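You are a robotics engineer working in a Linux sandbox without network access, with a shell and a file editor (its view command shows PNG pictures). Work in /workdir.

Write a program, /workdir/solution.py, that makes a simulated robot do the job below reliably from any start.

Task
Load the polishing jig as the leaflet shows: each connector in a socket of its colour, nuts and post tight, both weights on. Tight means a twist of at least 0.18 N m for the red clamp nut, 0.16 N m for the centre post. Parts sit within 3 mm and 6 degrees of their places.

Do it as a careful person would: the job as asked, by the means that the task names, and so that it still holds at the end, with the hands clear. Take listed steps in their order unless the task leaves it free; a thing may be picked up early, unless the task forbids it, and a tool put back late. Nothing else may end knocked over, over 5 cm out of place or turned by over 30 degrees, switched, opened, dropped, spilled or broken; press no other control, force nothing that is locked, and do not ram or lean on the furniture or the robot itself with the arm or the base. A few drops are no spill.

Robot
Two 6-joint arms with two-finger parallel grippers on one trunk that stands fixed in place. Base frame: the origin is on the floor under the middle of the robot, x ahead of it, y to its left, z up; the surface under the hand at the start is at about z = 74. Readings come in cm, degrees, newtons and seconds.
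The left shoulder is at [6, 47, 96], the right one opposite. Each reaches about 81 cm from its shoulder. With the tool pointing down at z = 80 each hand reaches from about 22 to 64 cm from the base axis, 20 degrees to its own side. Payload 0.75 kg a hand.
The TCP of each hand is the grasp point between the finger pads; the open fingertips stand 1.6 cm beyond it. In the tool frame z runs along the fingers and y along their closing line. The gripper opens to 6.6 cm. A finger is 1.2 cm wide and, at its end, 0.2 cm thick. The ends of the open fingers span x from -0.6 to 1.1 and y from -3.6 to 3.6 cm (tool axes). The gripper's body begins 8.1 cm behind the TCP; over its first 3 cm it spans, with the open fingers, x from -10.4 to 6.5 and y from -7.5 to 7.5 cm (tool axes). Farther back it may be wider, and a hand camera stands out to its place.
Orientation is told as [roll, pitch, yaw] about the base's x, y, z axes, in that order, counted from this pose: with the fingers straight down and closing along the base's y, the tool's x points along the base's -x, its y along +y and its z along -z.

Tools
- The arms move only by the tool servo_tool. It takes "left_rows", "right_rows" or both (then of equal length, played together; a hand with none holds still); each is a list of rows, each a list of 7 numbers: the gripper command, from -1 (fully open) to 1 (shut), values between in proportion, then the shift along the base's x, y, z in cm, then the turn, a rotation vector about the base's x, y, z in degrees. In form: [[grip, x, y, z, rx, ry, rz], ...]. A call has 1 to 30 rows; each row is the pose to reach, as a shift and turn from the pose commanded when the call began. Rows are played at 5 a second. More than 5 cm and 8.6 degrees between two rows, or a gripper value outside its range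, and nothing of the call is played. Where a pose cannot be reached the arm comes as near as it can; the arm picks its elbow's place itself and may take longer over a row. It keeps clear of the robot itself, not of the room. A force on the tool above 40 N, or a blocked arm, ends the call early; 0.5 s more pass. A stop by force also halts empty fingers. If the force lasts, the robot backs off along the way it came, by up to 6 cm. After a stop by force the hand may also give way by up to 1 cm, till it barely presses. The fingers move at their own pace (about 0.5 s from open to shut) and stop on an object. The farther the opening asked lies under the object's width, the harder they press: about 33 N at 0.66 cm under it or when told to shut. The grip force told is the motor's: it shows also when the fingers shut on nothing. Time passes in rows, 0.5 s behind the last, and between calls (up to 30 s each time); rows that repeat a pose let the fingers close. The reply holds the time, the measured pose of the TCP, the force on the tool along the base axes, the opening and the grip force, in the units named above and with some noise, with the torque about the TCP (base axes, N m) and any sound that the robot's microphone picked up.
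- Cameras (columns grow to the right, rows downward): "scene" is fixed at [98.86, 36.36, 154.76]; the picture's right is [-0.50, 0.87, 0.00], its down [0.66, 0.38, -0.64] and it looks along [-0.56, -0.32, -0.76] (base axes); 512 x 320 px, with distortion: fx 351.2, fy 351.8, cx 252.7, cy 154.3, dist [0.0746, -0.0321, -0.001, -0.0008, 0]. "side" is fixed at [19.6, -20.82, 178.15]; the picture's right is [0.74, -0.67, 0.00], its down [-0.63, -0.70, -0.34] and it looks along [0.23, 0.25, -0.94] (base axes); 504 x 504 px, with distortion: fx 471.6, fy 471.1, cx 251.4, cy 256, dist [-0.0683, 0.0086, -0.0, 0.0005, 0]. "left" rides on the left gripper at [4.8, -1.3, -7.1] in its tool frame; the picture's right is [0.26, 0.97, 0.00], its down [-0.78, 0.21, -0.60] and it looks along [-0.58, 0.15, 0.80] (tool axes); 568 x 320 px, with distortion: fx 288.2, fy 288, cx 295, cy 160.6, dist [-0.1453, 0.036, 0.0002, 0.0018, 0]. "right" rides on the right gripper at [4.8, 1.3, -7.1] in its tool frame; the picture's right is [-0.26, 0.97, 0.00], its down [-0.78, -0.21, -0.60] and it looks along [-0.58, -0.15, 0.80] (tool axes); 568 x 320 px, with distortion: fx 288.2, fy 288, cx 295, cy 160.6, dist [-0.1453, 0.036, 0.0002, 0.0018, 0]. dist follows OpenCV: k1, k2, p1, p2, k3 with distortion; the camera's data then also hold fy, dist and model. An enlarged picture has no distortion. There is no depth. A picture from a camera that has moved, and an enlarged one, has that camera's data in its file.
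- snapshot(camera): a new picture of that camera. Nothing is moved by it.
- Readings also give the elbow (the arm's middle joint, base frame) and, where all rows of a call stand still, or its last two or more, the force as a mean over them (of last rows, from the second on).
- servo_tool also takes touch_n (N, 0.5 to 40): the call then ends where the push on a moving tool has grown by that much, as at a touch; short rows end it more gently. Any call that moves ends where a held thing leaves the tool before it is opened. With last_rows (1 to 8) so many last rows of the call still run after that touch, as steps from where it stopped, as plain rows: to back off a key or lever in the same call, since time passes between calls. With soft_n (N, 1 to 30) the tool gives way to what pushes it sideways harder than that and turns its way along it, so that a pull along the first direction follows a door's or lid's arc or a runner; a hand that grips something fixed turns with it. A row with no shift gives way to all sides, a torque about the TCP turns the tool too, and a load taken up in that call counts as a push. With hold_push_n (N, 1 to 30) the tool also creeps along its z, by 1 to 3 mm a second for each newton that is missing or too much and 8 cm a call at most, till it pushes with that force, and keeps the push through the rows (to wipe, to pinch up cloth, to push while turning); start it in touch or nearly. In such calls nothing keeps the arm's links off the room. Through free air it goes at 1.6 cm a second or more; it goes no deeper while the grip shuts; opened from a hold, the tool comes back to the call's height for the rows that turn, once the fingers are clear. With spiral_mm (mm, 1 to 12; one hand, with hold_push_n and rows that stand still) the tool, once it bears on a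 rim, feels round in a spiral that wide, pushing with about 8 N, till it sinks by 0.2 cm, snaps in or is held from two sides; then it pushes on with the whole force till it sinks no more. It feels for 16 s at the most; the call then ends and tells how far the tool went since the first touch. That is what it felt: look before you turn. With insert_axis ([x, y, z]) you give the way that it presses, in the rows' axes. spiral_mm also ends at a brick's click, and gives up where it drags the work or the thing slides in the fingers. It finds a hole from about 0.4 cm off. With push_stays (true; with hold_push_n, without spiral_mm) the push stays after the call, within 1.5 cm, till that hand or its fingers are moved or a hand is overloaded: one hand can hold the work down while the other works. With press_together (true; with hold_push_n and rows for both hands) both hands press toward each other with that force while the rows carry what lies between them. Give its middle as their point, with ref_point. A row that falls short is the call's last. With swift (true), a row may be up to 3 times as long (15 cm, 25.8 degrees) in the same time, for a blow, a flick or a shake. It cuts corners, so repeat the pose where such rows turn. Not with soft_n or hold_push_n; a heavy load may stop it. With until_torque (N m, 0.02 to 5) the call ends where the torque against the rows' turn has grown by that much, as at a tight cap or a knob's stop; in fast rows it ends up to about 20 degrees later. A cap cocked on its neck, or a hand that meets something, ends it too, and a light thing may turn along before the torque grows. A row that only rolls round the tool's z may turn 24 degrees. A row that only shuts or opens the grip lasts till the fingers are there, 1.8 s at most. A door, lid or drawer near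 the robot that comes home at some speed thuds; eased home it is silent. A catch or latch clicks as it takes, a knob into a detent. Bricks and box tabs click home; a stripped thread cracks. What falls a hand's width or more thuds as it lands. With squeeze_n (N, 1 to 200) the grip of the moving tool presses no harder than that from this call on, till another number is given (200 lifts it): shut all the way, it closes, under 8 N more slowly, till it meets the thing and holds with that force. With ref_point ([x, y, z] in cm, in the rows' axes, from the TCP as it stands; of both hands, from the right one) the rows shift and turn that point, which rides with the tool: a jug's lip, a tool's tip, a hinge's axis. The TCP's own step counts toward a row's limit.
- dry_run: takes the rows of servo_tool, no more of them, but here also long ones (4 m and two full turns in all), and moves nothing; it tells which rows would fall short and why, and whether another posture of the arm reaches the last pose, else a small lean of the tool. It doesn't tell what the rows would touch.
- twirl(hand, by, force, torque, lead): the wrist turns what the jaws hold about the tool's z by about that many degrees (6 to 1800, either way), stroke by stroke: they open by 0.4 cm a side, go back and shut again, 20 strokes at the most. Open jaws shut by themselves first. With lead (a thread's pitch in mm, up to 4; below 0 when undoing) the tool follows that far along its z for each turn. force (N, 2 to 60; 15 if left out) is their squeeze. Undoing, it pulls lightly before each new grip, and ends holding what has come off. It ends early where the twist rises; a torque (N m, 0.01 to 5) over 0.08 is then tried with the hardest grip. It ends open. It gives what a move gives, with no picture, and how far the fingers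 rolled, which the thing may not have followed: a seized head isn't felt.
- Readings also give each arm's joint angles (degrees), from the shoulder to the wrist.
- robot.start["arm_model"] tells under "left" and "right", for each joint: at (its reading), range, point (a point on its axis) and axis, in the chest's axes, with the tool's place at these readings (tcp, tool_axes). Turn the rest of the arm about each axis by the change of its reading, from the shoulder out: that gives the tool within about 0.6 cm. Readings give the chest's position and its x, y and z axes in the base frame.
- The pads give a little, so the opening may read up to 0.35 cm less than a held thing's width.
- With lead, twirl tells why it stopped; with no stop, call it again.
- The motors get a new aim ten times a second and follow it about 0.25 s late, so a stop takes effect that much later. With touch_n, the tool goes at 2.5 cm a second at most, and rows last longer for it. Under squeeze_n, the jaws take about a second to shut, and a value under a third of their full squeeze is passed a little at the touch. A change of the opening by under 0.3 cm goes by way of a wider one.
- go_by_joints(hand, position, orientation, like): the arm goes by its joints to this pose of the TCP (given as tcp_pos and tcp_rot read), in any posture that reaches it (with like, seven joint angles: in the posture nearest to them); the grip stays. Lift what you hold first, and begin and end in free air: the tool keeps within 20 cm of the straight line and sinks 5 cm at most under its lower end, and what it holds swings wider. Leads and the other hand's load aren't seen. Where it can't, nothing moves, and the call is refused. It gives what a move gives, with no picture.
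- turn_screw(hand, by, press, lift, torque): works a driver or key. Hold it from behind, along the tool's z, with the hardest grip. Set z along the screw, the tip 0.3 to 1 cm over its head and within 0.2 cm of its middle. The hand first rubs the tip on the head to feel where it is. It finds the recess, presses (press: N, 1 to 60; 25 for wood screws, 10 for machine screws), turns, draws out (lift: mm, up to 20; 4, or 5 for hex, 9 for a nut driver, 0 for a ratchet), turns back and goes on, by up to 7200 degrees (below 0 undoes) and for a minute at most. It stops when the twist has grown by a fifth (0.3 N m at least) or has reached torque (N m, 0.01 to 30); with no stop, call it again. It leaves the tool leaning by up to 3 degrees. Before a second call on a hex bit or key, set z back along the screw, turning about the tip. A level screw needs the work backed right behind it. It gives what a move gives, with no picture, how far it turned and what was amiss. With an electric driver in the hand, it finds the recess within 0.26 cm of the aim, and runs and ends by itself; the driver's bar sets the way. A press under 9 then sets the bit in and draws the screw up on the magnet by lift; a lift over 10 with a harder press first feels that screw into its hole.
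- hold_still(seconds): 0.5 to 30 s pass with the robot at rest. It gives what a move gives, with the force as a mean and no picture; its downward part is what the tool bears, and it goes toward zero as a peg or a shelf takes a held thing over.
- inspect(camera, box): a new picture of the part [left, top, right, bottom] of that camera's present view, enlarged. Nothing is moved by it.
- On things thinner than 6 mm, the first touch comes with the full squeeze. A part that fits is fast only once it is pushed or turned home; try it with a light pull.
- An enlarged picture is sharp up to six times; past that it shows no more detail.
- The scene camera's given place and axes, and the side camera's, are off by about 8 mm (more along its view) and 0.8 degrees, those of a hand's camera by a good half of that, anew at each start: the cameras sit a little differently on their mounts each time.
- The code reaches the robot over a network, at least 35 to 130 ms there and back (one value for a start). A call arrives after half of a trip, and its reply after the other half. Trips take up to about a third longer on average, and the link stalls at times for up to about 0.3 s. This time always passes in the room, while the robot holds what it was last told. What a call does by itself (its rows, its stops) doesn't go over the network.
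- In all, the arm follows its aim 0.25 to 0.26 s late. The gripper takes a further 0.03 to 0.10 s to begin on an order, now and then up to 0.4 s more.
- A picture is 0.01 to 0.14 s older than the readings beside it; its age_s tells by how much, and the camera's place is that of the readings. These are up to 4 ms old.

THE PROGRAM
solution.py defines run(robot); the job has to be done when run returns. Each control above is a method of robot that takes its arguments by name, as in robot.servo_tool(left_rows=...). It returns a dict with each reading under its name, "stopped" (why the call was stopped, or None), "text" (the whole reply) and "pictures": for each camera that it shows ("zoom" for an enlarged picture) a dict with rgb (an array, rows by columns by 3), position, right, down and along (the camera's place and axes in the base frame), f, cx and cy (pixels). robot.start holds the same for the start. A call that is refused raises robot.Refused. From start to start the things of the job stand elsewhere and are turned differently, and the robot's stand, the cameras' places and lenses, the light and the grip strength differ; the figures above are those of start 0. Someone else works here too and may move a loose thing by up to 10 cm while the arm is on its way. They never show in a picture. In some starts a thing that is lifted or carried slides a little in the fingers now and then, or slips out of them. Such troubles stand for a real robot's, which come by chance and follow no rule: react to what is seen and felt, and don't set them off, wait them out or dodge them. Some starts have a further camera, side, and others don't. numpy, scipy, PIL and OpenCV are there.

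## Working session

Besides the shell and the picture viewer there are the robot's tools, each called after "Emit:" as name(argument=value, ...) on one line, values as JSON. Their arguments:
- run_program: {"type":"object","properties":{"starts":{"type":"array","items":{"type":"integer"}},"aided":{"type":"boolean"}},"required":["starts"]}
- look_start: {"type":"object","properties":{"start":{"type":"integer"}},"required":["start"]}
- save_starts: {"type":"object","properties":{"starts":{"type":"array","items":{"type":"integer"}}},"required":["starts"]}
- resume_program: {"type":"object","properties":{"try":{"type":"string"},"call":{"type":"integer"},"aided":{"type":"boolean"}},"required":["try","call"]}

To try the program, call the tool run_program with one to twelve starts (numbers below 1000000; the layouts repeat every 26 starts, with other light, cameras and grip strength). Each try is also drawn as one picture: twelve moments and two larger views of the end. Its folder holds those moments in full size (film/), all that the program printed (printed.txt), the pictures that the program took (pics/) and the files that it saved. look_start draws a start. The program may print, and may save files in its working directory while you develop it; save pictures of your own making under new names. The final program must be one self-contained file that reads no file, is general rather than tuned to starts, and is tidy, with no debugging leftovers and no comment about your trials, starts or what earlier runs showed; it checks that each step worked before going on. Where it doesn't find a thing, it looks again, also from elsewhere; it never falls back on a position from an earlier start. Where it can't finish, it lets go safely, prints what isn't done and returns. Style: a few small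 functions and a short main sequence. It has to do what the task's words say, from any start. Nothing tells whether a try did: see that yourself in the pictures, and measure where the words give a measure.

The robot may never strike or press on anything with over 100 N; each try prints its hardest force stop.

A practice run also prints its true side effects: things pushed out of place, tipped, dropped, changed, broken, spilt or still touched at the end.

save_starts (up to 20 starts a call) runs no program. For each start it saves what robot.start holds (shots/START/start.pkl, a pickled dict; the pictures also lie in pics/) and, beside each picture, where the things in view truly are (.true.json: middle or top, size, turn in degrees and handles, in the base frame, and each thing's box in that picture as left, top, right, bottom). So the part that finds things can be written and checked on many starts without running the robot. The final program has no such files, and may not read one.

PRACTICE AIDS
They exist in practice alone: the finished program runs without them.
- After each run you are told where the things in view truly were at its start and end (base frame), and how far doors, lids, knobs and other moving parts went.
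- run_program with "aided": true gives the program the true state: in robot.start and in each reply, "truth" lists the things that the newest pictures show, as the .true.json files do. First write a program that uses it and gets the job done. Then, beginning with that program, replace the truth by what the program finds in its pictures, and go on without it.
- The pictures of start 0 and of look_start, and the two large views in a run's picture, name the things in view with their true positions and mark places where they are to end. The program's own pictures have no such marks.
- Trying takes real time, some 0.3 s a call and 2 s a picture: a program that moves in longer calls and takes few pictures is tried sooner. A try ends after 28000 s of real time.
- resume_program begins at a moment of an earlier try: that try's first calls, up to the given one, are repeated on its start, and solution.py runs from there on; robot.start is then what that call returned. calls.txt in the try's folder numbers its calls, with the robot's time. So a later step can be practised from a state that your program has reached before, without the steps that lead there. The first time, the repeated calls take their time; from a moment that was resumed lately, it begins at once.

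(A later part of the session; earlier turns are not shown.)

```bash
cd /workdir; cat src/h_survey.py
```

```text
# ---------------------------------------------------------------- finding things on the table

LOOKOUTS = [(25, 20, 30), (40, 10, -30), (30, 45, 75), (45, 25, -15), (25, 55, 75), (40, 30, -30), (25, 5, -15)]
TURNS = (0, 22, -22)

# What gives a thing away: its kind, a patch's tint, length and width, the height on the thing's axis where
# the patch's middle lies, and the ways it may rest (heading from the patch's long side, tilt, roll).
FLAT = [(0, 0, 0)]
SIGNS = [("jig", "white", (9.5, 16), (8, 15), 0, FLAT),
         ("rack", "white", (11, 15), (7.5, 11), 0.6, FLAT),
         ("nut rest", "white", (15, 18.5), (4, 7), 0.6, FLAT),
         ("post rest", "white", (4.3, 6.3), (4, 6), 0.6, FLAT),
         ("weight", "gold", (3.9, 6), (3.3, 5.5), 1.2, FLAT),
         ("nut", "red", (1.9, 5.5), (1.3, 3.6), 2, [*FLAT, (0, 180, 0), *product(range(0, 360, 60), [75], [0])]),
         ("bar", "black", (4.5, 7.5), (0.8, 3.4), 0.4, [*FLAT, (90, 90, 90)]),
         ("post", "white", (2, 4.2), (1.7, 3.6), 7.7, FLAT),
         ("post", "odd", (7, 14), (0.8, 4), 5.8, [(0, 85, 0), (180, 85, 0)]),
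         ("post", "odd", (5, 25), (1.2, 5), 0, FLAT),
         *[(colour, colour, (0.7, 3.8), (0.5, 1.8), 1.3, [*product((0, 45, 90, 135), [0], [0]),
                                                          *product((0, 180), [90], (0, 90))]) for colour in PLASTIC]]


def tints(rgb):
    """Masks of a picture's colours, with the green mat as the measure of brightness and cast."""
    rgb = cv2.GaussianBlur(rgb, (0, 0), 0.7)
    hue, saturation, value = cv2.split(cv2.cvtColor(rgb, cv2.COLOR_RGB2HSV))
    green = (np.abs(hue - 150) < 17) & (saturation > 0.35) & (value > 0.15)
    mat = np.median(rgb[green], axis=0) if green.mean() > 0.02 else GREEN
    hue, saturation, value = cv2.split(cv2.cvtColor((rgb / mat * GREEN / GREEN[1]).astype(np.float32), cv2.COLOR_RGB2HSV))
    vivid, yellow = (saturation > 0.42) & (value > 0.3), (np.abs(hue - 48) < 22) & (value > 0.55)
    return {"red": vivid & (np.abs(hue - 180) > 160), "blue": vivid & (np.abs(hue - 232) < 22),
            "teal": vivid & (np.abs(hue - 186) < 17), "black": (value < 0.55) & (saturation * value < 0.17),
            "gold": yellow & (saturation > 0.25), "beige": yellow & (saturation > 0.14),
            "white": (saturation < 0.25) & (value > 0.85), "odd": ~green | (np.abs(value - 1) > 0.25)}


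def disc(radius):
    return cv2.getStructuringElement(cv2.MORPH_ELLIPSE, (2 * radius + 1,) * 2)


def grown(mask, radius):
    return cv2.dilate(mask.astype(np.uint8), disc(radius)) > 0


class Overview:
    """A wide picture in which the known things are set apart from the new."""

    def __init__(self, eye, things, points=None):
        self.eye, self.view = eye, eye.view(points)
        self.tints = tints(self.view.rgb)
        self.grid = np.dstack(np.meshgrid(*map(np.arange, self.view.size)))
        self.hidden = grown(self.expect(eye.body()[:1])[1], 6)
        self.hidden[[0, -1]] = self.hidden[:, [0, -1]] = True
        self.explain(things)

    def expect(self, things):
        """The picture that these things would give, and where they would be in it."""
        coarse = self.grid[::2, ::2]
        _, colour, which = render(self.view, things, coarse.reshape(-1, 2) + 0.5)
        layers = np.c_[colour, which >= 0].astype(np.float32).reshape(*coarse.shape[:2], 4)
        layers = cv2.resize(layers, self.view.size.tolist(), interpolation=cv2.INTER_NEAREST)
        return layers[..., :3], layers[..., 3] > 0

    def explain(self, things):
        """Keep, of each tint, what the known things do not account for."""
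        colour, _ = self.expect(things)
        anything = np.isnan(colour[..., 0]) | self.expect([t for t in things if t.kind in ("leaflet", "stand")])[1]
        known = tints(np.nan_to_num(colour))
        self.new = {tint: mask & ~grown(known[tint] | anything, 4) for tint, mask in self.tints.items()}

    def patches(self, tint, level, smooth):
        """Whole patches of a tint as they would lie at a level: outline, pose of the middle, length and width."""
        filled = np.zeros(self.hidden.shape, np.uint8)
        outlines = lambda mask: cv2.findContours(mask, cv2.RETR_EXTERNAL, cv2.CHAIN_APPROX_NONE)[0]
        cv2.drawContours(filled, outlines((self.new[tint] & ~self.hidden).astype(np.uint8)), -1, 1, -1)
        rim = grown(self.hidden, 1)
        for outline in outlines(cv2.morphologyEx(filled, cv2.MORPH_OPEN, disc(smooth))):
            pixels = outline[:, 0]
            (x, y), (a, b), angle = cv2.minAreaRect(self.view.on_level(pixels, level)[:, :2].astype(np.float32))
            if 21 < x < 82 and abs(y) < 58 and rim[pixels[:, 1], pixels[:, 0]].mean() < 0.12:
                yield outline, pose((x, y, level)) @ spin(2, angle + 90 * (b > a)), max(a, b), min(a, b)

    def leaflets(self):
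        """Poses of the leaflet, from the lower edge of a large white patch and either end of it."""
        table = self.view.on_level(self.grid, TABLE)
        sheet = self.new["white"] & ~self.hidden & (table[..., 0] < 85) & (np.abs(table[..., 1]) < 45)
        for outline in cv2.findContours(sheet.astype(np.uint8), cv2.RETR_EXTERNAL, cv2.CHAIN_APPROX_NONE)[0]:
            points = table[outline[:, 0, 1], outline[:, 0, 0], :2].astype(np.float32)
            if cv2.contourArea(points) > 170:
                corners = cv2.approxPolyDP(cv2.convexHull(points), 0.7, True)[:, 0]
                sides = [(a, b) for a, b in zip(corners, np.roll(corners, -1, axis=0)) if a[1] - b[1] > 10]
                if sides:
                    a, b = min(sides, key=lambda side: abs(side[0][0] - side[1][0]) / (side[0][1] - side[1][1]))
                    turn = spin(2, heading_of(a - b) - 90)
                    yield [pose((*end, TABLE)) @ turn @ pose((0, y, 0)) for end, y in ((a, -21), (b, 21))]

    def guesses(self, kind):
        """For each patch that might be a thing of that kind, the poses it could have."""
        if kind == "leaflet":
            yield from self.leaflets()
        for _, tint, lengths, widths, height, rests in (sign for sign in SIGNS if sign[0] == kind):
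            marks = [spin(2, a) @ spin(1, b) @ spin(2, c) @ pose(-UP * height) for a, b, c in rests]
            levels = [-height_of(SHAPES[kind], mark) for mark in marks]
            for outline, T, length, width in self.patches(tint, levels[0], 4 if tint == "white" else 1):
                if lengths[0] < length < lengths[1] and widths[0] < width < widths[1]:
                    if kind == "jig":
                        T = self.toward_blue(outline, T)
                    elif height == 0:
                        T = T @ pose((np.sign(carry(inv(T), self.view.T[:3, 3])[0]) * (length / 2 - 1), 0, 0))
                    if T is not None:
                        yield [self.slid(T, level - levels[0]) @ mark for mark, level in zip(marks, levels)]

    def toward_blue(self, outline, T):
        """The pose of the jig's plate with this outline, turned to its blue sockets."""
        inside = cv2.fillConvexPoly(np.zeros(self.hidden.shape, np.uint8), cv2.convexHull(outline), 1)
        blue = self.view.on_level(self.grid[self.tints["blue"] & grown(inside, 4)], PLATE_TOP + 0.8)
        if len(blue) < 20 or self.tints["black"][grown(inside, 6) & (inside == 0)].mean() < 0.4:
            return None
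        (x, y), _ = cv2.minEnclosingCircle(self.view.on_level(outline[:, 0], PLATE_TOP)[:, :2].astype(np.float32))
        return pose((x, y, PLATE_TOP)) @ spin(2, heading_of((blue.min(axis=0) + blue.max(axis=0)) / 2 - (x, y, 0)))

    def slid(self, T, height):
        """T moved along the line of sight till it is so much higher."""
        ray = self.view.T[:3, 3] - T[:3, 3]
        return pose(ray * height / ray[2]) @ T

    def rested(self, shape, T, things):
        """T moved along the line of sight till the shape rests on the table or on what lies there."""
        T = self.slid(T, -height_of(shape, T))
        poses = np.array([self.slid(T, height) for height in np.arange(0, 3.5, 0.1)])
        points = carry(poses, shape.skin)
        free = np.all([thing.shape.clearance(carry(inv(thing.T), points)).min(axis=1) > -0.09
                       for thing in things if thing.kind in ("jig", "rack", "nut rest", "post rest")] + [poses[:, 3, 3]], axis=0)
        return poses[free.argmax()]

    def identify(self, kind, guesses, things):
        """The fit of a thing of that kind to a close picture, if one of the guesses leads to a good one."""
        eye, shape, loose = self.eye, SHAPES[kind], kind in GRIPS
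        guesses = [self.rested(shape, T, things) if loose else T for T in guesses]
        view = eye.view(np.concatenate([carry(T, shape.edges[:, :3]) for T in guesses]), 1.2)
        unsure = eye.unsure(guesses[0]).diagonal()
        ray = gap(self.slid(guesses[0], 1), guesses[0])
        doubt = spread(0.35, 0.35, 0.02, 0, 0, 5) + np.outer(ray, ray) * (unsure[2] + 0.04) + np.diag(unsure * (0, 0, 0, 1, 1, 0))
        others = eye.body()[:1] + things
        fits = [find([view], shape, T, doubt, others, loose=spread(0.2, 0.2, 0, 12, 12, 15) if loose else None) for T in guesses]
        fit = max(fits, key=lambda fit: fit.score * fit.count ** 0.25)
        if fit.score < (0.68 if loose else 0.55) or fit.count < 60:
            return None
        if loose:
            fit.T = self.rested(shape, fit.T, things)
        return fit


def connectors_in(rack, hand, things):
    """The connectors newly seen in a rack, each known by the colour that shows where its body should be."""
    points, found = carry(rack.T, rack.shape.skin), []
    in_view = hand.camera.shows(points, hand.tool @ hand.mount) > 0.8
    if not (in_view and hand.spot(rack, hand.unsure(rack.T) + SLID, things)):
        return found
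    view = hand.view(points, 3)
    masks, dummies = tints(view.rgb), [Thing(SHAPES["blue"], rack.T @ holder) for holder in HOLDERS]
    pixels = np.dstack(np.meshgrid(*(np.arange(0, n, 2) for n in view.size))).reshape(-1, 2)
    _, colour, which = render(view, [*dummies, rack, *hand.body()[:1]], pixels)
    for k, dummy in enumerate(dummies):
        x, y = pixels[(which == k) & ~np.isnan(colour[:, 0])].T
        shares = {name: masks["gold" if name == "beige" else name][y, x].sum() for name in PLASTIC}
        name = max(shares, key=shares.get)
        if shares[name] > 0.2 * len(x) + 5 and is_new(name, dummy.T, things):
            found.append(Thing(SHAPES[name], dummy.T, name, rack))
    return found


def is_new(kind, T, things):
    return all(norm(gap(T, thing.T)[:3]) > 1.5 for thing in things if thing.kind == kind)


def lookouts(hand, things, turn):
    """Take a hand from one high place to the next, turned so far from its usual heading, and give the overviews."""
    set_jaws(hand, OPEN)
    for x, y, heading in LOOKOUTS:
        travel(hand, pose((x, -y * hand.side, 106)) @ spin(2, (heading + turn) * hand.side) @ DOWN, things)
        yield Overview(hand, things)


def overviews(hands, things):
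    """Wide pictures by both hands and by the onlooker, in rounds that differ."""
    for turn in TURNS:
        for hand in hands:
            yield from lookouts(hand, things, turn)
            park([hand], things)
        for x, y in product((38, 62), (-34, 0, 34)):
            yield Overview(hands[0].onlooker, things, rectangle(34, 44, TABLE) + (x, y, 0))


def gather(overview, kind, count, things):
    """Add the things of a kind that an overview shows, up to a count in all."""
    for guesses in list(overview.guesses(kind)):
        if sum(thing.kind == kind for thing in things) < count:
            fit = overview.identify(kind, guesses, things)
            if fit and is_new(kind, fit.T, things):
                things.append(Thing(SHAPES[kind], fit.T, kind))
                overview.explain(things)


def survey(hands, things, wanted):
    """Look over the table till it holds the wanted number of things of each kind."""
    missing = lambda: {kind for kind in wanted if sum(thing.kind == kind for thing in things) < wanted[kind]}
    for overview in overviews(hands, things) if missing() else ():
        for kind in wanted:
            if kind in missing() and (overview.eye in hands or kind in GRIPS):
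                gather(overview, kind, wanted[kind], things)
            if kind == "rack" and overview.eye in hands and missing() & set(PLASTIC):
                for rack in [thing for thing in things if thing.kind == kind]:
                    things += connectors_in(rack, overview.eye, things)
                overview.explain(things)
        if not missing():
            break
    park(hands, things)


def take_stock(hands, things, wanted):
    """Find the wanted things: first the leaflet and the rack, whose colours could be taken for those of loose parts."""
    for kinds in (["leaflet"], ["rack"], wanted):
        survey(hands, things, {kind: wanted[kind] for kind in kinds})


# ---------------------------------------------------------------- teaching the arms their errors

HIGH_LOOKS = [(0, 15, 30, 0), (-45, 15, 30, 0), (0, 15, 28, -35), (0, 15, 28, 35), (45, 20, 30, 0)]
LOW_LOOKS = [(0, 25, 19, 0), (-50, 25, 19, 0), (-25, 15, 18, -30), (25, 15, 18, 30), (55, 25, 19, 0), (20, 45, 19, 0)]


def study(hand, jig, things, looks, floor):
    """Look at the jig from several sides, learning from each look."""
    for turn, slant, far, roll in looks:
        goal = outlook(hand, jig.T[:3, 3], things, turn * hand.side, slant, far, roll, floor)
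        if goal is not None:
            travel(hand, goal, things)
            fit = hand.sight(jig, hand.unsure(jig.T), things, spread(0.5, 0.5, 0.5, 1, 1, 1))
            if fit.score > 0.75 and fit.count > 200:
                hand.learn(fit, jig)
    travel(hand, parking(hand), things)


def first_sight(hand):
    """Find the camera's mount, and then the jig as the untaught arm sees it."""
    mounted = False
    for turn in TURNS:
        for overview in lookouts(hand, [STAND], turn):
            if not mounted and hand.find_mount():
                mounted, overview = True, Overview(hand, [STAND])
            for guesses in overview.guesses("jig") if mounted else ():
                fit = overview.identify("jig", guesses, [])
                if fit and fit.score > 0.8:
                    return fit
    raise Trouble("the jig was not found")


def find_jig(hands):
    """Find the jig and teach both arms on it, so that they agree on where things are."""
    jig = None
    for hand in hands:
        fit = first_sight(hand)
        jig = jig or Thing(SHAPES["jig"], pose((*fit.T[:2, 3], PLATE_TOP)) @ spin(2, heading_of(fit.T[:, 0])), "jig")
        hand.learn(fit, jig)
        study(hand, jig, [STAND, jig], HIGH_LOOKS, TABLE + 17)
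        if len(hand.lessons) < 4:
            raise Trouble("the jig was not seen well")
        if hand is hands[0]:
            x, y, _, _, _, turn = hand.true.errors[14:]
            jig.T = hand.told.foot @ spin(2, -turn) @ pose((-x, -y, 0)) @ inv(hand.told.foot) @ jig.T
            hand.refit(jig)
    return jig
```

```bash
cd /workdir; cat src/i_skills.py src/j_main.py
```

```text
# ---------------------------------------------------------------- taking and leaving parts

PLAY = spread(0.12, 0.12, 0.08, 0.2, 0.2, 0.6)
SLID = spread(0.3, 0.3, 0.03, 0.5, 0.5, 3)
KNOCKED = spread(0.5, 0.5, 0.2, 8, 8, 10)


def locate(hand, part, things):
    """Correct a loose part's pose from a new picture, first that of the rack if it stands in one."""
    rack = part.base
    if rack and not hand.spot(rack, hand.unsure(rack.T) + SLID, things):
        raise Trouble("the rack is not where it was")
    doubt = spread(0.08, 0.08, 0.03, 0.5, 0.5, 2) if rack else hand.unsure(part.T) + SLID
    if not hand.spot(part, doubt, things, None if rack else KNOCKED):
        raise Trouble("the part is not where it was")


def reach_for(hand, part, grasp, span, things):
    """Shut the fingers on a part with a grasp that follows it. Tells False if it lies too differently for that."""
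    planned = part.T
    set_jaws(hand, gape(span))
    travel(hand, grasp() @ BACK, things)
    locate(hand, part, things)
    if norm(gap(part.T, planned) / (0.8, 0.8, 0.8, 8, 8, 8)) > 1:
        return False
    glide(hand, grasp() @ pose((0, 0, -2.5)))
    if not hand.spot(part, spread(0.05, 0.05, 0.02, 0.3, 0.3, 1), things):
        raise Trouble("the part is not where it was")
    glide(hand, grasp(), 0.6)
    settle(hand, grasp(), pose(TIP))
    set_jaws(hand, 0)
    return True


def pick(hand, part, grip, things):
    """Take a part with that grasp. Tells whether the hand has it."""
    grips = GRIPS[part.kind]
    hand.width, span = grips.widths[grip[0]], grips.spans[grip[0]]
    if not reach_for(hand, part, lambda: tools_for(part, part.T)[grip], span, things):
        return False
    if not hand.holds():
        set_jaws(hand, gape(span))
        glide(hand, hand.tool @ BACK)
        return False
    part.T = part.T @ spin(2, grips.skews[grip[0]])
    hand.take(part)
    glide(hand, raised(hand.tool, 3), 0.6)
    hand.feel(things)
    return True


def let_go(hand):
    """Open the fingers round the load."""
    hand.held.T, hand.held = hand.tool @ hand.hold, None
    set_jaws(hand, gape(hand.width))


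def set_down(hand, end, things):
    """Leave the load on the table at that pose."""
    part, goal = hand.held, lambda height: raised(end @ inv(hand.hold), height)
    travel(hand, goal(3), things)
    hand.feel(things)
    glide(hand, goal(0.5), 0.6)
    settle(hand, goal(0.4), hand.hold)
    hand.tap(1.2)
    let_go(hand)
    glide(hand, hand.tool @ BACK)
    if not hand.spot(part, SLID, things, KNOCKED):
        raise Trouble("it did not stay where it was put")
    part.cleared = True


def haul(leg, things):
    """Do a rough leg, after which the part lies in some way near its end."""
    hand, part, grasp = leg.hand, leg.part, lambda T: tools_for(leg.mark, T)[leg.grip]
    hand.width, way = GRIPS[leg.mark.kind].widths[0], gap(leg.end, leg.mark.T)[:3]
    if not reach_for(hand, part, lambda: grasp(leg.mark.T), hand.width, things):
        return
    if leg.mark.kind == "hook":
        hand.tap(0.6)
        return hand.follow(hand.true.joints(np.array([pose(s * way - UP) @ hand.tool for s in eased(25)])))
    hand.held, hand.hold = part, inv(hand.tool) @ part.T
    glide(hand, raised(hand.tool, 3), 0.6)
    travel(hand, raised(grasp(leg.end), 3), things)
    glide(hand, raised(grasp(leg.end), 0.3), 0.6)
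    let_go(hand)


# ---------------------------------------------------------------- fitting parts to the jig

PECKS = [np.zeros(3)] * 3 + [carry(spin(2, 137.5 * k), (0.055 * np.sqrt(k), 0, 0)) for k in range(1, 15)]


class Seat(Thing):
    """Where a part belongs, how far above that it first meets the jig, and whether it is screwed down."""

    def __init__(self, name, kind, jig, local, entry):
        super().__init__(SHAPES[kind], jig.T @ local, kind, jig)
        self.name, self.entry, self.threaded, self.part = name, entry, kind in ("nut", "post"), None


def seats_of(jig):
    """All seats, in the leaflet's order."""
    stations = STATIONS.items()
    return [*(Seat(f"a {c} connector", c, jig, at @ socket, 1.1) for c, at in stations for socket in SOCKETS),
            *(Seat(f"the bar on the {c} connectors", "bar", jig, raised(at, 2.46), 2.14) for c, at in stations),
            *(Seat(f"the nut at the {c} connectors", "nut", jig, raised(at, 3.26), 0.6) for c, at in stations),
            Seat("the centre post", "post", jig, np.eye(4), 0.6),
            Seat("the lower weight", "weight", jig, pose(UP * 7.78), 3.82),
            Seat("the upper weight", "weight", jig, pose(UP * 9.18), 2.42)]


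def sight_jig(hand, jig, things, doubt):
    """Correct the jig's pose to where this hand sees it; by more than the doubt only if much of it is in view."""
    fit = hand.sight(jig, doubt, things)
    step = gap(fit.T, jig.T)
    if fit.score > 0.7 and fit.count > (120 if step @ inv(doubt) @ step < 20 else 400):
        jig.T = fit.T


def approach(hand, goal, jig, things):
    """Come to a tool pose over the jig by way of one, further back, from which the jig is seen."""
    behind = -unit((goal() @ hand.mount)[:3, 2] * (1, 1, 0))
    marks = carry(jig.T, jig.shape.edges[::10, :3])
    for far in range(3, 24, 2):
        T = pose(behind * far + UP * 1.5) @ goal()
        if hand.true.room(T) > 2 and hand.camera.shows(marks, T @ hand.mount) > 0.8 \
                and leeway(hand, hand.true.joints(T[None]), things) > 0.8:
            travel(hand, T, things)
            sight_jig(hand, jig, things, PLAY + hand.unsure(jig.T))
            break
    travel(hand, goal(), things)
    sight_jig(hand, jig, things, PLAY / 3)


def peck(hand, goal):
    """Hover with the load just over where the goal puts it, and come down lightly."""
    drift = hand.drift()
    over = pose(drift * 0.2 / drift[2]) @ goal
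    glide(hand, raised(over, 0.1), 0.6)
    settle(hand, over, hand.hold)
    hand.tap(0.65)


def sink(hand, seat):
    """Press the load down till it stays, and longer if that is half way. Tells how far above its seat that is."""
    above, stalls = lambda: gap(hand.tool @ hand.hold, seat.T)[2], 0
    while stalls < (4 if 0.3 < above() < seat.entry - 0.3 else 2):
        height = above()
        aim = max(height - 0.35 - 0.25 * stalls, -0.3 - 0.2 * stalls)
        hand.trim(raised(seat.T @ inv(hand.hold), aim), hand.hold, FINE, pressing=True)
        stalls = stalls + 1 if height - above() < 0.1 else 0
    return above()


def miss_of(hand, seat, things):
    """How far beside and how high above its seat the load is seen."""
    hand.feel(things, seat.base)
    miss = gap(hand.tool @ hand.hold, seat.T)
    return norm(miss[:2]), miss[2]


def slides_home(hand, seat, things):
    """Press a load home if it has entered. Tells whether it is home."""
    return miss_of(hand, seat, things)[1] < seat.entry - 0.15 and sink(hand, seat) < 0.3


def catches(hand, seat, things):
    """Turn a load onto its thread if it stands on the stud. Tells whether it stays there; if not, it is turned free."""
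    on_stud = lambda: np.all(np.less(miss_of(hand, seat, things), (0.25, seat.entry + 0.3)))
    if not on_stud():
        return False
    orbit(hand, hand.held, raised(hand.tool, -0.08), -45, 4)
    if on_stud():
        return True
    orbit(hand, hand.held, hand.tool, 60, 4)
    return False


def feel_in(hand, seat, goal, things):
    """Peck round the seat till the load goes on."""
    for aside in PECKS:
        if hand.true.room(goal(seat.entry + 0.9)) < 0.5:
            break
        peck(hand, pose(aside) @ goal(seat.entry))
        if (catches if seat.threaded else slides_home)(hand, seat, things):
            return
        glide(hand, raised(hand.tool, 0.7), 0.6)
        hand.feel(things, seat.base)
    raise Trouble("it would not go on")


def insert(hand, seat, things):
    """Leave the load on its seat. One that slides out of the fingers there is left for a look to judge."""
    jig, part, goal = seat.base, hand.held, lambda height: raised(seat.T @ inv(hand.hold), height)
    approach(hand, lambda: goal(seat.entry + 0.9), jig, things)
    hand.feel(things, jig)
    try:
        feel_in(hand, seat, goal, things)
    except Trouble:
        if hand.holds():
            raise
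    let_go(hand)
    seat.part, part.T = part, raised(seat.T, seat.entry * seat.threaded)
    part.rest_on(jig)
    glide(hand, hand.tool @ BACK)


def gauge(hand, seat, things):
    """How high a seat's part stands over it; None if the part is not seen upright there."""
    part = seat.part
    sight_jig(hand, seat.base, things, PLAY)
    part.T = raised(seat.T, gap(part.T, seat.T)[2])
    views = hand.onlooker.views(seat.base, carry(part.T, part.shape.edges[:, :3]), hand.body() + things)
    fit = hand.sight(part, spread(0.04, 0.04, 0.3, 1.5, 1.5, 2), things, views=views)
    if fit.score < 0.55 or fit.count < 30 or tilt_of(inv(seat.T) @ fit.T) > 5:
        return None
    part.T = raised(seat.T, gap(fit.T, seat.T)[2])
    return gap(fit.T, seat.T)[2]


def stands(hand, seat, things, highest):
    """Whether a seat's part is seen on it, at most so high, with looks from elsewhere if the first leaves doubt."""
    seen = False
    for turn in (None, -40, 40, 0):
        if turn is not None:
            goal = outlook(hand, seat.T[:3, 3], things, turn, 20, 20)
            if goal is None:
                continue
            travel(hand, goal, things)
        height = gauge(hand, seat, things)
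        seen = seen or height is not None
        if height is not None and -0.25 < height < highest:
            return True
    if not (seen and seat.threaded):
        seat.part = None
    return False


# ---------------------------------------------------------------- screwing

LOADED, TIGHT, HARDEST = 0.22, 0.33, 0.42


def widest_arc(hands, seat, things):
    """Hand and slant for the longest clockwise stroke on a seat's part, and the azimuths where it starts and ends."""
    others, arcs = [thing for thing in things if thing is not seat.part], []
    for hand in hands:
        costs = grasp_costs(hand, seat.part, pose(seat.T[:3, 3]), others)
        costs[np.abs(hand.true.joints(pose(seat.T[:3, 3]) @ GRIPS[seat.kind].poses)[..., 5]) > 140] = np.inf
        worst = np.maximum.accumulate([np.roll(costs, k, axis=0) for k in range(10)])
        worth = np.where(worst < 7, 15 * np.arange(10)[:, None, None] - 4 * worst, -np.inf)
        steps, azimuth, slant = np.unravel_index(worth.argmax(), worth.shape)
        arcs.append((worth.max(), hand, slant, AZIMUTHS[azimuth], AZIMUTHS[azimuth] - 15 * steps))
    worth, *arc = max(arcs, key=lambda arc: arc[0])
    if worth < 0:
        raise Trouble("no room to turn it")
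    return arc


def orbit(hand, part, start, angle, pace=6):
    """Turn the tool from a pose about the upright through a part. Tells the twist that it then reads."""
    centre = pose(part.T[:3, 3])
    path = centre @ spin(2, np.linspace(0, angle, int(abs(angle) / pace) + 2)[1:]) @ inv(centre) @ start
    hand.follow(hand.true.joints(path)[np.minimum.accumulate(hand.true.room(path)) > -0.5])
    return hand.reply[hand.name + "_torque"][2]


def stroke(hand, part, grasp, first, last, step):
    """Grip a part and turn it clockwise in steps, till it is tight or the arc ends. Tells the twists on the way."""
    settle(hand, grasp(first), pose(TIP), FINE * 2)
    set_jaws(hand, 0)
    if not hand.holds():
        raise Trouble("the fingers missed it")
    twists, azimuth = [0.0], first
    while azimuth > last and twists[-1] < HARDEST:
        twists.append(orbit(hand, part, grasp(azimuth), -step))
        azimuth -= step
    set_jaws(hand, gape(hand.width))
    part.T = raised(part.T, (azimuth - first) / 3600)
    orbit(hand, part, grasp(azimuth), first - azimuth, 7)
    return twists


def screw(hand, seat, slant, first, last, things):
    """Turn a seat's part down its thread, in small steps near the end, till two strokes running find it tight."""
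    part, tight = seat.part, 0
    grasp = lambda azimuth: pose(part.T[:3, 3]) @ spin(2, azimuth) @ GRIPS[part.kind].poses[0, slant]
    hand.width = GRIPS[part.kind].widths[0]
    set_jaws(hand, gape(hand.width))
    approach(hand, lambda: grasp(first) @ BACK, seat.base, things)
    glide(hand, grasp(first), 0.8)
    for turned in range(0, 3300, first - last):
        if turned % 450 < first - last:
            height = gauge(hand, seat, things)
            if height is not None and height > max(seat.entry + 0.15 - turned / 3600, 0.25):
                raise Trouble("it does not go down its thread")
        near = tight or gap(part.T, seat.T)[2] < 0.09
        twists = stroke(hand, part, grasp, first, last, 15 if near else first - last)
        tight = tight + 1 if max(twists) > TIGHT or np.mean(twists[1:]) > LOADED else 0
        if tight == 2:
            return glide(hand, hand.tool @ BACK)
    raise Trouble("it did not get tight")


def fasten(hands, hand, seat, things):
    """Screw a seat's part down if it is threaded, and make sure that it sits there."""
    if seat.threaded:
        if not stands(hand, seat, things, seat.entry + 0.2):
            raise Trouble("it is not on its thread")
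        hand, *arc = widest_arc(hands, seat, things)
        park([other for other in hands if other is not hand], things)
        screw(hand, seat, *arc, things)
    if not stands(hand, seat, things, 0.25):
        raise Trouble("it does not sit right")
    seat.part.T = seat.T


# ---------------------------------------------------------------- the job

WANTED = {"leaflet": 1, "rack": 1, "nut rest": 1, "post rest": 1, "weight": 2, "nut": 3, "bar": 3, "post": 1,
          **dict.fromkeys(PLASTIC, 2)}


def clearing_leg(hands, seats, things):
    """A leg that takes a part out of the way or brings it within reach, if one has to be."""
    loose = [part for part in things if part.kind in GRIPS and not part.base and not part.cleared]
    for part in sorted(loose, key=lambda part: -part.shape.high[2]):
        leg = None
        if hardship(hands, part, things) == HOPELESS:
            leg = rough_plan(hands, part, things)
        elif in_the_way(hands, part, seats, things):
            leg = plan(hands, part, next(seat for seat in seats if seat.kind == part.kind), things, (1, 3))
        if leg and np.isfinite(leg.cost):
            return leg
        part.cleared = True
    return None


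def next_leg(hands, seat, things):
    """The next leg of the part that is easiest to bring to a seat: straight, with stopovers or roughly."""
    parts = [part for part in things if part.kind == seat.kind and part.base is not seat.base]
    if not parts:
        raise Trouble("no such part was found")
    for planner, limit in ((lambda part: plan(hands, part, seat, things, (0, 0)), DETOUR + 3),
                           (lambda part: plan(hands, part, seat, things), np.inf),
                           (lambda part: rough_plan(hands, part, things), np.inf)):
        leg = min(map(planner, parts), key=lambda leg: leg.cost)
        if leg.cost < limit:
            return leg
    raise Trouble("no way to reach it")


def clear_off(hands, things):
    """Put down what the hands hold, and take them out of the way."""
    for hand in hands:
        with suppress(Trouble):
            if hand.held and hand.holds():
                glide(hand, raised(hand.tool, 6))
                hand.swing(hand.joints)
                set_down(hand, nearest_stopover(hand, things), things)
        hand.held = None
        with suppress(Trouble):
            if hand.tool[2, 3] < TABLE + 20:
                set_jaws(hand, gape(hand.width))
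                glide(hand, hand.tool @ BACK)
        with suppress(Trouble):
            park([hand], things)
        with suppress(Trouble):
            hand.swing(hand.told.joints(parking(hand)))


def recover(hands, part, things):
    """Clear off, forget where a part was, along with its rack if it stood in one, and look for it anew."""
    clear_off(hands, things)
    wanted = {kind: count if kind in GRIPS else sum(thing.kind == kind for thing in things)
              for kind, count in WANTED.items()}
    if part:
        gone = part.base if part.base and part.base.kind == "rack" else part
        things[:] = [thing for thing in things if gone not in (thing, thing.base)]
    with suppress(Trouble):
        take_stock(hands, things, wanted)


def carry_out(hands, leg, seat, things):
    """Move a part by one leg, which may end on the seat."""
    park([hand for hand in hands if hand is not leg.hand], things)
    if leg.mark:
        haul(leg, things)
        recover(hands, leg.part, things)
    elif pick(leg.hand, leg.part, leg.grip, things):
        if norm(gap(leg.end, seat.T)[:3]) > 0.1:
            set_down(leg.hand, leg.end, things)
        else:
            seat.T = leg.end
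            insert(leg.hand, seat, things)


def fill(hands, seats, things):
    """Bring a part to the first of the open seats and fasten it, by as many legs and tries as it takes."""
    hand, seat = hands[0], seats[0]
    for _ in range(20):
        part = seat.part
        try:
            if not part:
                leg = clearing_leg(hands, seats, things) or next_leg(hands, seat, things)
                hand, part = leg.hand, leg.part
                carry_out(hands, leg, seat, things)
            if seat.part:
                return fasten(hands, hand, seat, things)
        except Trouble as trouble:
            print(f"Trouble with {seat.name}: {trouble}.")
            recover(hands, None if seat.part else part, things)
    raise Trouble("it did not work in several tries")


def get_ready(hands, things):
    """Find the jig and all other things, and teach the arms. Tells the jig."""
    for hand in hands:
        hand.swing(hand.told.joints(parking(hand)))
    jig = find_jig(hands)
    things.append(jig)
    hands[0].onlooker.views(jig, jig.T[None, :3, 3], things)
    take_stock(hands, things, WANTED)
    for hand in hands:
        study(hand, jig, things, LOW_LOOKS, TABLE)
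    return jig


def run(robot):
    onlooker = Onlooker(robot)
    hands, things, seats = [Hand(robot, name, onlooker) for name in ("left", "right")], [STAND], []
    try:
        seats = seats_of(get_ready(hands, things))
        while seats:
            fill(hands, seats, things)
            seats.pop(0)
        print("The jig is loaded.")
    except Trouble as trouble:
        print(f"Stopped: {trouble}. Not done: {', '.join(seat.name for seat in seats) or 'the whole job'}.")
    clear_off(hands, things)
```

```bash
cd /workdir; cat dev/x2.py dev/x3.py; cat dev/tw.py dev/sum.py dev/t.sh dev/env.py dev/show.py mk.sh; ls runs | tail -30
```

```text
START={}
KIND={'clamp bar':'bar','red clamp nut':'nut','centre post':'post','ring weight':'weight','blue stub connector':'blue','teal stub connector':'teal','beige stub connector':'beige','connector rack':'rack'}
run1=run
def run(robot):
    t=time.process_time()
    try: run1(Spy(robot))
    finally: dump(); print('cpu',round(time.process_time()-t),'pics',len(PICS))
def outside(robot,cam,P,half):
    c=Camera(type('R',(),dict(start=START or robot.start)),cam); c.robot=robot; r=c.take(c.T,np.array([P],float),half); snap(View(r))
def save(name,hands,things):
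    pickle.dump(dict(n=len(LOG),on={k:v for k,v in hands[0].onlooker.__dict__.items() if k!='robot'},hands=[{k:v for k,v in h.__dict__.items() if k in("width",'aim','joints','opening','grip','heading','sent','doubt','mount','told_mount','hold','mounts','lessons')}|dict(errors=h.true.errors,held=things.index(h.held) if h.held else None,camera={k:v for k,v in h.camera.__dict__.items() if k!='robot'}) for h in hands],things=[(t.kind,t.T,things.index(t.base) if t.base else None) for t in things],cleared=[t.cleared for t in things]),open(f'state_{name}.pkl','wb')); print('CHECKPOINT',name,len(LOG))
def restore(robot,path):
    START.update(pickle.load(open('/workdir/shots/%d/start.pkl'%(int(path.split('start')[1].split('/')[0])%26),'rb')))
    d=pickle.load(open(path,'rb')); hands=[]; on=Onlooker.__new__(Onlooker); on.__dict__.update(d['on']); on.robot=robot
    things=[STAND if k=='stand' else Thing(SHAPES[k],T,k) for k,T,b in d['things']]
    for t,c in zip(things,d.get('cleared',[])): t.cleared=c
    for t,(k,T,b) in zip(things,d['things']):
        if b is not None: t.rest_on(things[b])
    for name,v in zip(('left','right'),d['hands']):
        h=Hand.__new__(Hand); h.robot,h.name,h.side=robot,name,1 if name=='right' else -1
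        h.told,h.true,h.palm=Linkage(h.side),Linkage(h.side,v.pop('errors')),palm_shape(h.side)
        h.camera=Camera.__new__(Camera); h.camera.__dict__.update(v.pop('camera')); h.camera.robot=robot; h.onlooker=on
        h.__dict__.update(v); h.sent=v.get('sent',h.told.tool(h.aim)); h.held=None if h.held is None else things[h.held]; hands.append(h)
    return hands,things
import inspect as _insp
def trace(name,show=lambda *a,**k:''):
    f=globals()[name]
    def g(*a,**k):
        t=time.process_time(); print(f'> {name} c{len(LOG)}',show(*a,**k))
        r=f(*a,**k)
        return r
    globals()[name]=g
def after(name,show):
    f=globals()[name]
    def g(*a,**k):
        r=f(*a,**k); print(f'  < {name} c{len(LOG)}',show(r,*a,**k)); return r
    globals()[name]=g
trace('pick',lambda h,p,g,t:f'{h.name} {p.kind} az{AZIMUTHS[g[0]]} sl{SLANTS[g[1]]} {p.T[:3,3]} tilt {tilt_of(p.T):.0f}')
trace('insert',lambda h,s,t:f'{s.name} az{heading_of(h.tool[:,2]):.0f}')
trace('set_down',lambda h,e,t:f'{e[:3,3]} tilt {tilt_of(e):.0f}'); trace('survey',lambda h,t,w:[k for k in w if sum(x.kind==k for x in t)<w[k]])
after('peck',lambda r,h,g:f'{gap(h.tool@h.hold,g@h.hold)}')
after('sink',lambda r,h,s:f'{gap(h.tool@h.hold,s.T)}')
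after('gauge',lambda r,*a:r if r is None else round(r,2))
after('widest_arc',lambda r,*a:(r[0].name,SLANTS[r[1]],r[2],r[3]))
after('next_leg',lambda r,*a:f'cpu {time.process_time():.0f}')
_orbit=orbit
def orbit(hand,part,start,angle,*a):
    r=_orbit(hand,part,start,angle,*a)
    if angle<0: print(f'  orbit c{len(LOG)} to {heading_of(hand.tool[:,2]):.0f}',np.array(hand.reply[hand.name+'_torque']),hand.opening)
    return r
_fill=fill; DONE=[]
def fill(hands,seats,things):
    print(f'== {seats[0].name} c{len(LOG)} t{LOG[-1]["o"].get("time_s") if LOG else 0}'); _fill(hands,seats,things); DONE.append(1); save(f's{len(DONE)}',hands,things); dump()
_ready=get_ready
def get_ready(hands,things):
    j=_ready(hands,things); save('survey',hands,things); print('THINGS',*[f'{t.kind}{t.T[:3,3].round(1).tolist()}/{tilt_of(t.T):.0f}' for t in things]); return j
after('clearing_leg',lambda r,*a:r and (r.part.kind,r.end[:3,3],bool(r.mark)))
trace('haul',lambda l,t:f'{l.hand.name} {l.part.kind} az{AZIMUTHS[l.grip[0]]} sl{SLANTS[l.grip[1]]} {l.mark.T[:3,3]} {l.cost:.1f}')
after('miss_of',lambda r,*a:np.array(r))
after('stands',lambda r,*a:r)
trace('recover'); trace('screw'); trace('stroke',lambda h,p,g,a,b,s:f'{a} {b} {s}')
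TROUBLES=[]; _recover=recover
class Enough(Exception): pass
def recover(hands,part,things):
    TROUBLES.append(1); dump()
    if len(TROUBLES)>MOST or len(LOG)>2600: print('Stopped by dev'); raise Enough
    _recover(hands,part,things); print('THINGS',*[f'{t.kind}{t.T[:3,3].round(1).tolist()}/{tilt_of(t.T):.0f}' for t in things if t.kind in GRIPS])
MOST=6
_run2=run
def run(robot):
    with suppress(Enough): _run2(robot)
def resume(robot,path,first):
    hands,things=restore(robot,path); jig=next(t for t in things if t.kind=='jig'); DONE.extend([0]*first)
    seats=seats_of(jig)
    for k in range(first,len(seats)): fill(hands,seats[k:],things)
    print('The jig is loaded.'); clear_off(hands,things)
import sys,re,glob,pickle
for d in sorted(glob.glob(f'/workdir/runs/{sys.argv[1]}_*'),key=lambda d:int(d.split('start')[1])):
    print(d.split('/')[-1]); cur=None; out=[]
    def flush():
        if cur: 
            st=[s for s in cur['s'] if s]; free=[s[-1] for s in st[:-3]] or [0]
            print(f"   {cur['n'][:18]:18} {cur['a']} n={len(st)} small={sum(len(s)>1 for s in st)} free {min(free):.2f}..{max(free):.2f} last",' | '.join(' '.join(f'{x:.2f}' for x in s[-5:]) for s in st[-3:]),'g',*cur['g'])
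    name=''
    for l in open(d+'/trace.txt'):
        if l.startswith('=='): name=l[7:].strip()
        if '< widest_arc' in l: flush(); cur=dict(n=name,a=re.sub(r'np.int64|[() \']','',l.split(' ',5)[-1].strip()),s=[],g=[])
        if cur and l.startswith('> stroke'): cur['s'].append([])
        if cur and l.startswith('  orbit') and cur['s'] and name==cur['n']: cur['s'][-1].append(float(l.split('[')[1].split(']')[0].split()[2]))
        if cur and '< gauge' in l and name==cur['n']: cur['g'].append(l.split()[-1])
    flush()
    L=pickle.load(open(d+'/log.pkl','rb'))['log']
    odd=[(i+1,l[:90]) for i,c in enumerate(L) for l in c['o']['text'].split('\n') if c['call']!='inspect' and not re.match(r'(time_s|left_|right_|chest)',l) and l.strip()]
    if len(sys.argv)>2: print('   ',odd[:8],len(odd))
import sys,re,glob
for d in sorted(glob.glob(f'/workdir/runs/{sys.argv[1]}_*'),key=lambda d:int(d.split('start')[1])):
    out=[]; cur=None; low=[]; phase=''
    for l in open(d+'/trace.txt'):
        if l.startswith('=='):
            w=l.split(); cur=[(w[2][:2] if w[1]=='a' else w[2][:3]),'']; out.append(cur)
        if cur is None: continue
        if l.startswith('> '): phase=l.split()[1]
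        if l.startswith('> pick'): cur[1]+=l.split()[3][0].upper()
        if l.startswith('> set_down'): cur[1]+='>'
        if l.startswith('> haul'): cur[1]+='H'
        if '< peck' in l: cur[1]+='.'
        if '< sink' in l:
            z=float(l.split('[')[1].replace(']','').split()[2]); cur[1]+=('' if abs(z)<.2 else f'({z:.2f})')
        if '< stands' in l and 'False' in l: cur[1]+='F'
        if '< gauge' in l and 'None' in l: cur[1]+='n'
        if l.startswith('Trouble'): cur[1]+='!'
        m=re.match(r'\s+#(\d+) c(\d+) (\S+) ([\d.]+)/(\d+)',l)
        if m and phase not in('survey','recover') and float(m[4])<.55: low.append(f'#{m[1]}{m[3]}{m[4]}/{m[5]}')
    print(d.split('_')[-1],*[a+':'+b for a,b in out]); print('     low',*low[:14],len(low))
#!/bin/bash
# t.sh RUN from_call to_call
awk -v a=$2 -v b=$3 '{if (match($0,/ c[0-9]+/)) c=substr($0,RSTART+2,RLENGTH-2)+0; if (c>=a && c<=b) print}' /workdir/runs/$1/trace.txt | grep -v '^> stroke' | awk '/orbit/{s=$0; gsub(/[\[\]]/," ",s); split(s,w," "); printf "%s/%s ",w[4],w[7]; next}{print}' | sed 's/  */ /g; s/\[ /[/g' | cut -c1-${4:-260}
import sys,pickle,time,glob,os; sys.path.insert(0,'/workdir/dev'); sys.path.insert(0,'/workdir'); from mont import mont

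for f in sorted(glob.glob('/workdir/src/*.py'))+['/workdir/dev/viz.py']: exec(compile(open(f).read(),f,'exec'))
np.set_printoptions(precision=2, suppress=True, linewidth=200)
RUNS={}
def log(run):
    if run not in RUNS: RUNS[run]=pickle.load(open(f'/workdir/runs/{run}/log.pkl','rb'))
    return RUNS[run]
PALMS={'palm1':palm_shape(1),'palm-1':palm_shape(-1)}
def named(n): return jaws(float(n)) if not isinstance(n,str) else SHAPES.get(n) or PALMS.get(n) or STAND.shape
def load(run,i):
    p=dict(log(run)['pics'][i]); p['views']=[View(dict(rgb=cv2.imdecode(v['raw'] if 'raw' in v else np.fromfile(f'/workdir/runs/{run}/blob.bin',np.uint8,v['at'][1],offset=v['at'][0]),1),f=v['f'],cx=v['centre'][0],cy=v['centre'][1]),v['T']) for v in p.get('views',[p])]
    p['others']=[Thing(named(n),T,n) for n,T in p.get('others',[]) if n is not None]
    return type('P',(),p)
exec('def drawn('+open('/workdir/dev/hook.py').read().split('def drawn(')[1].split('def note(')[0])
def true_at(run,c,name=None,near=None):
    L=log(run)['log']
    while not L[c-1].get('truth') or not pickle.loads(L[c-1]['truth']): c-=1
    return [(t['name'][:12],t['centre'],t['tilt'],t['yaw']) for t in pickle.loads(L[c-1]['truth']) if (name is None or name in t['name']) and (near is None or norm(np.array(t['centre'][:2])-near)<3)]
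exec(open('/workdir/dev/env.py').read())
ims=[]; args=sys.argv[1:]; cols=int(args.pop()) if args[-1].isdigit() else 4
for run,idx in zip(args[::2],args[1::2]):
    for i in eval(idx):
        p=load(run,i)
        for v in p.views:
            if hasattr(p,'fit'): im=drawn(v,named(p.shape),p.fit,p.others,f'{i} c{p.log} {p.score:.2f}/{p.count}')
            else: im=(255*v.rgb**.8).astype(np.uint8); cv2.putText(im,f'{i} c{p.log}',(4,14),0,.5,(255,255,255),1)
            ims.append(im)
w=min(568,1500//cols); mont(ims,cols,'/workdir/tmp/m.png',(w,int(w*.63)))
#!/bin/bash
cat src/*.py dev/hook.py "$@" > solution.py; python3 -m py_compile solution.py
028_start11
028_start14
028_start17
028_start2
028_start23
028_start25
028_start3
028_start5
028_start7
028_start9
029_start10
029_start12
029_start13
029_start15
029_start16
029_start4
029_start6
029_start8
030_start15
030_start18
030_start19
030_start20
030_start21
030_start22
030_start24
030_start29
030_start33
030_start37
030_start43
030_start49
```

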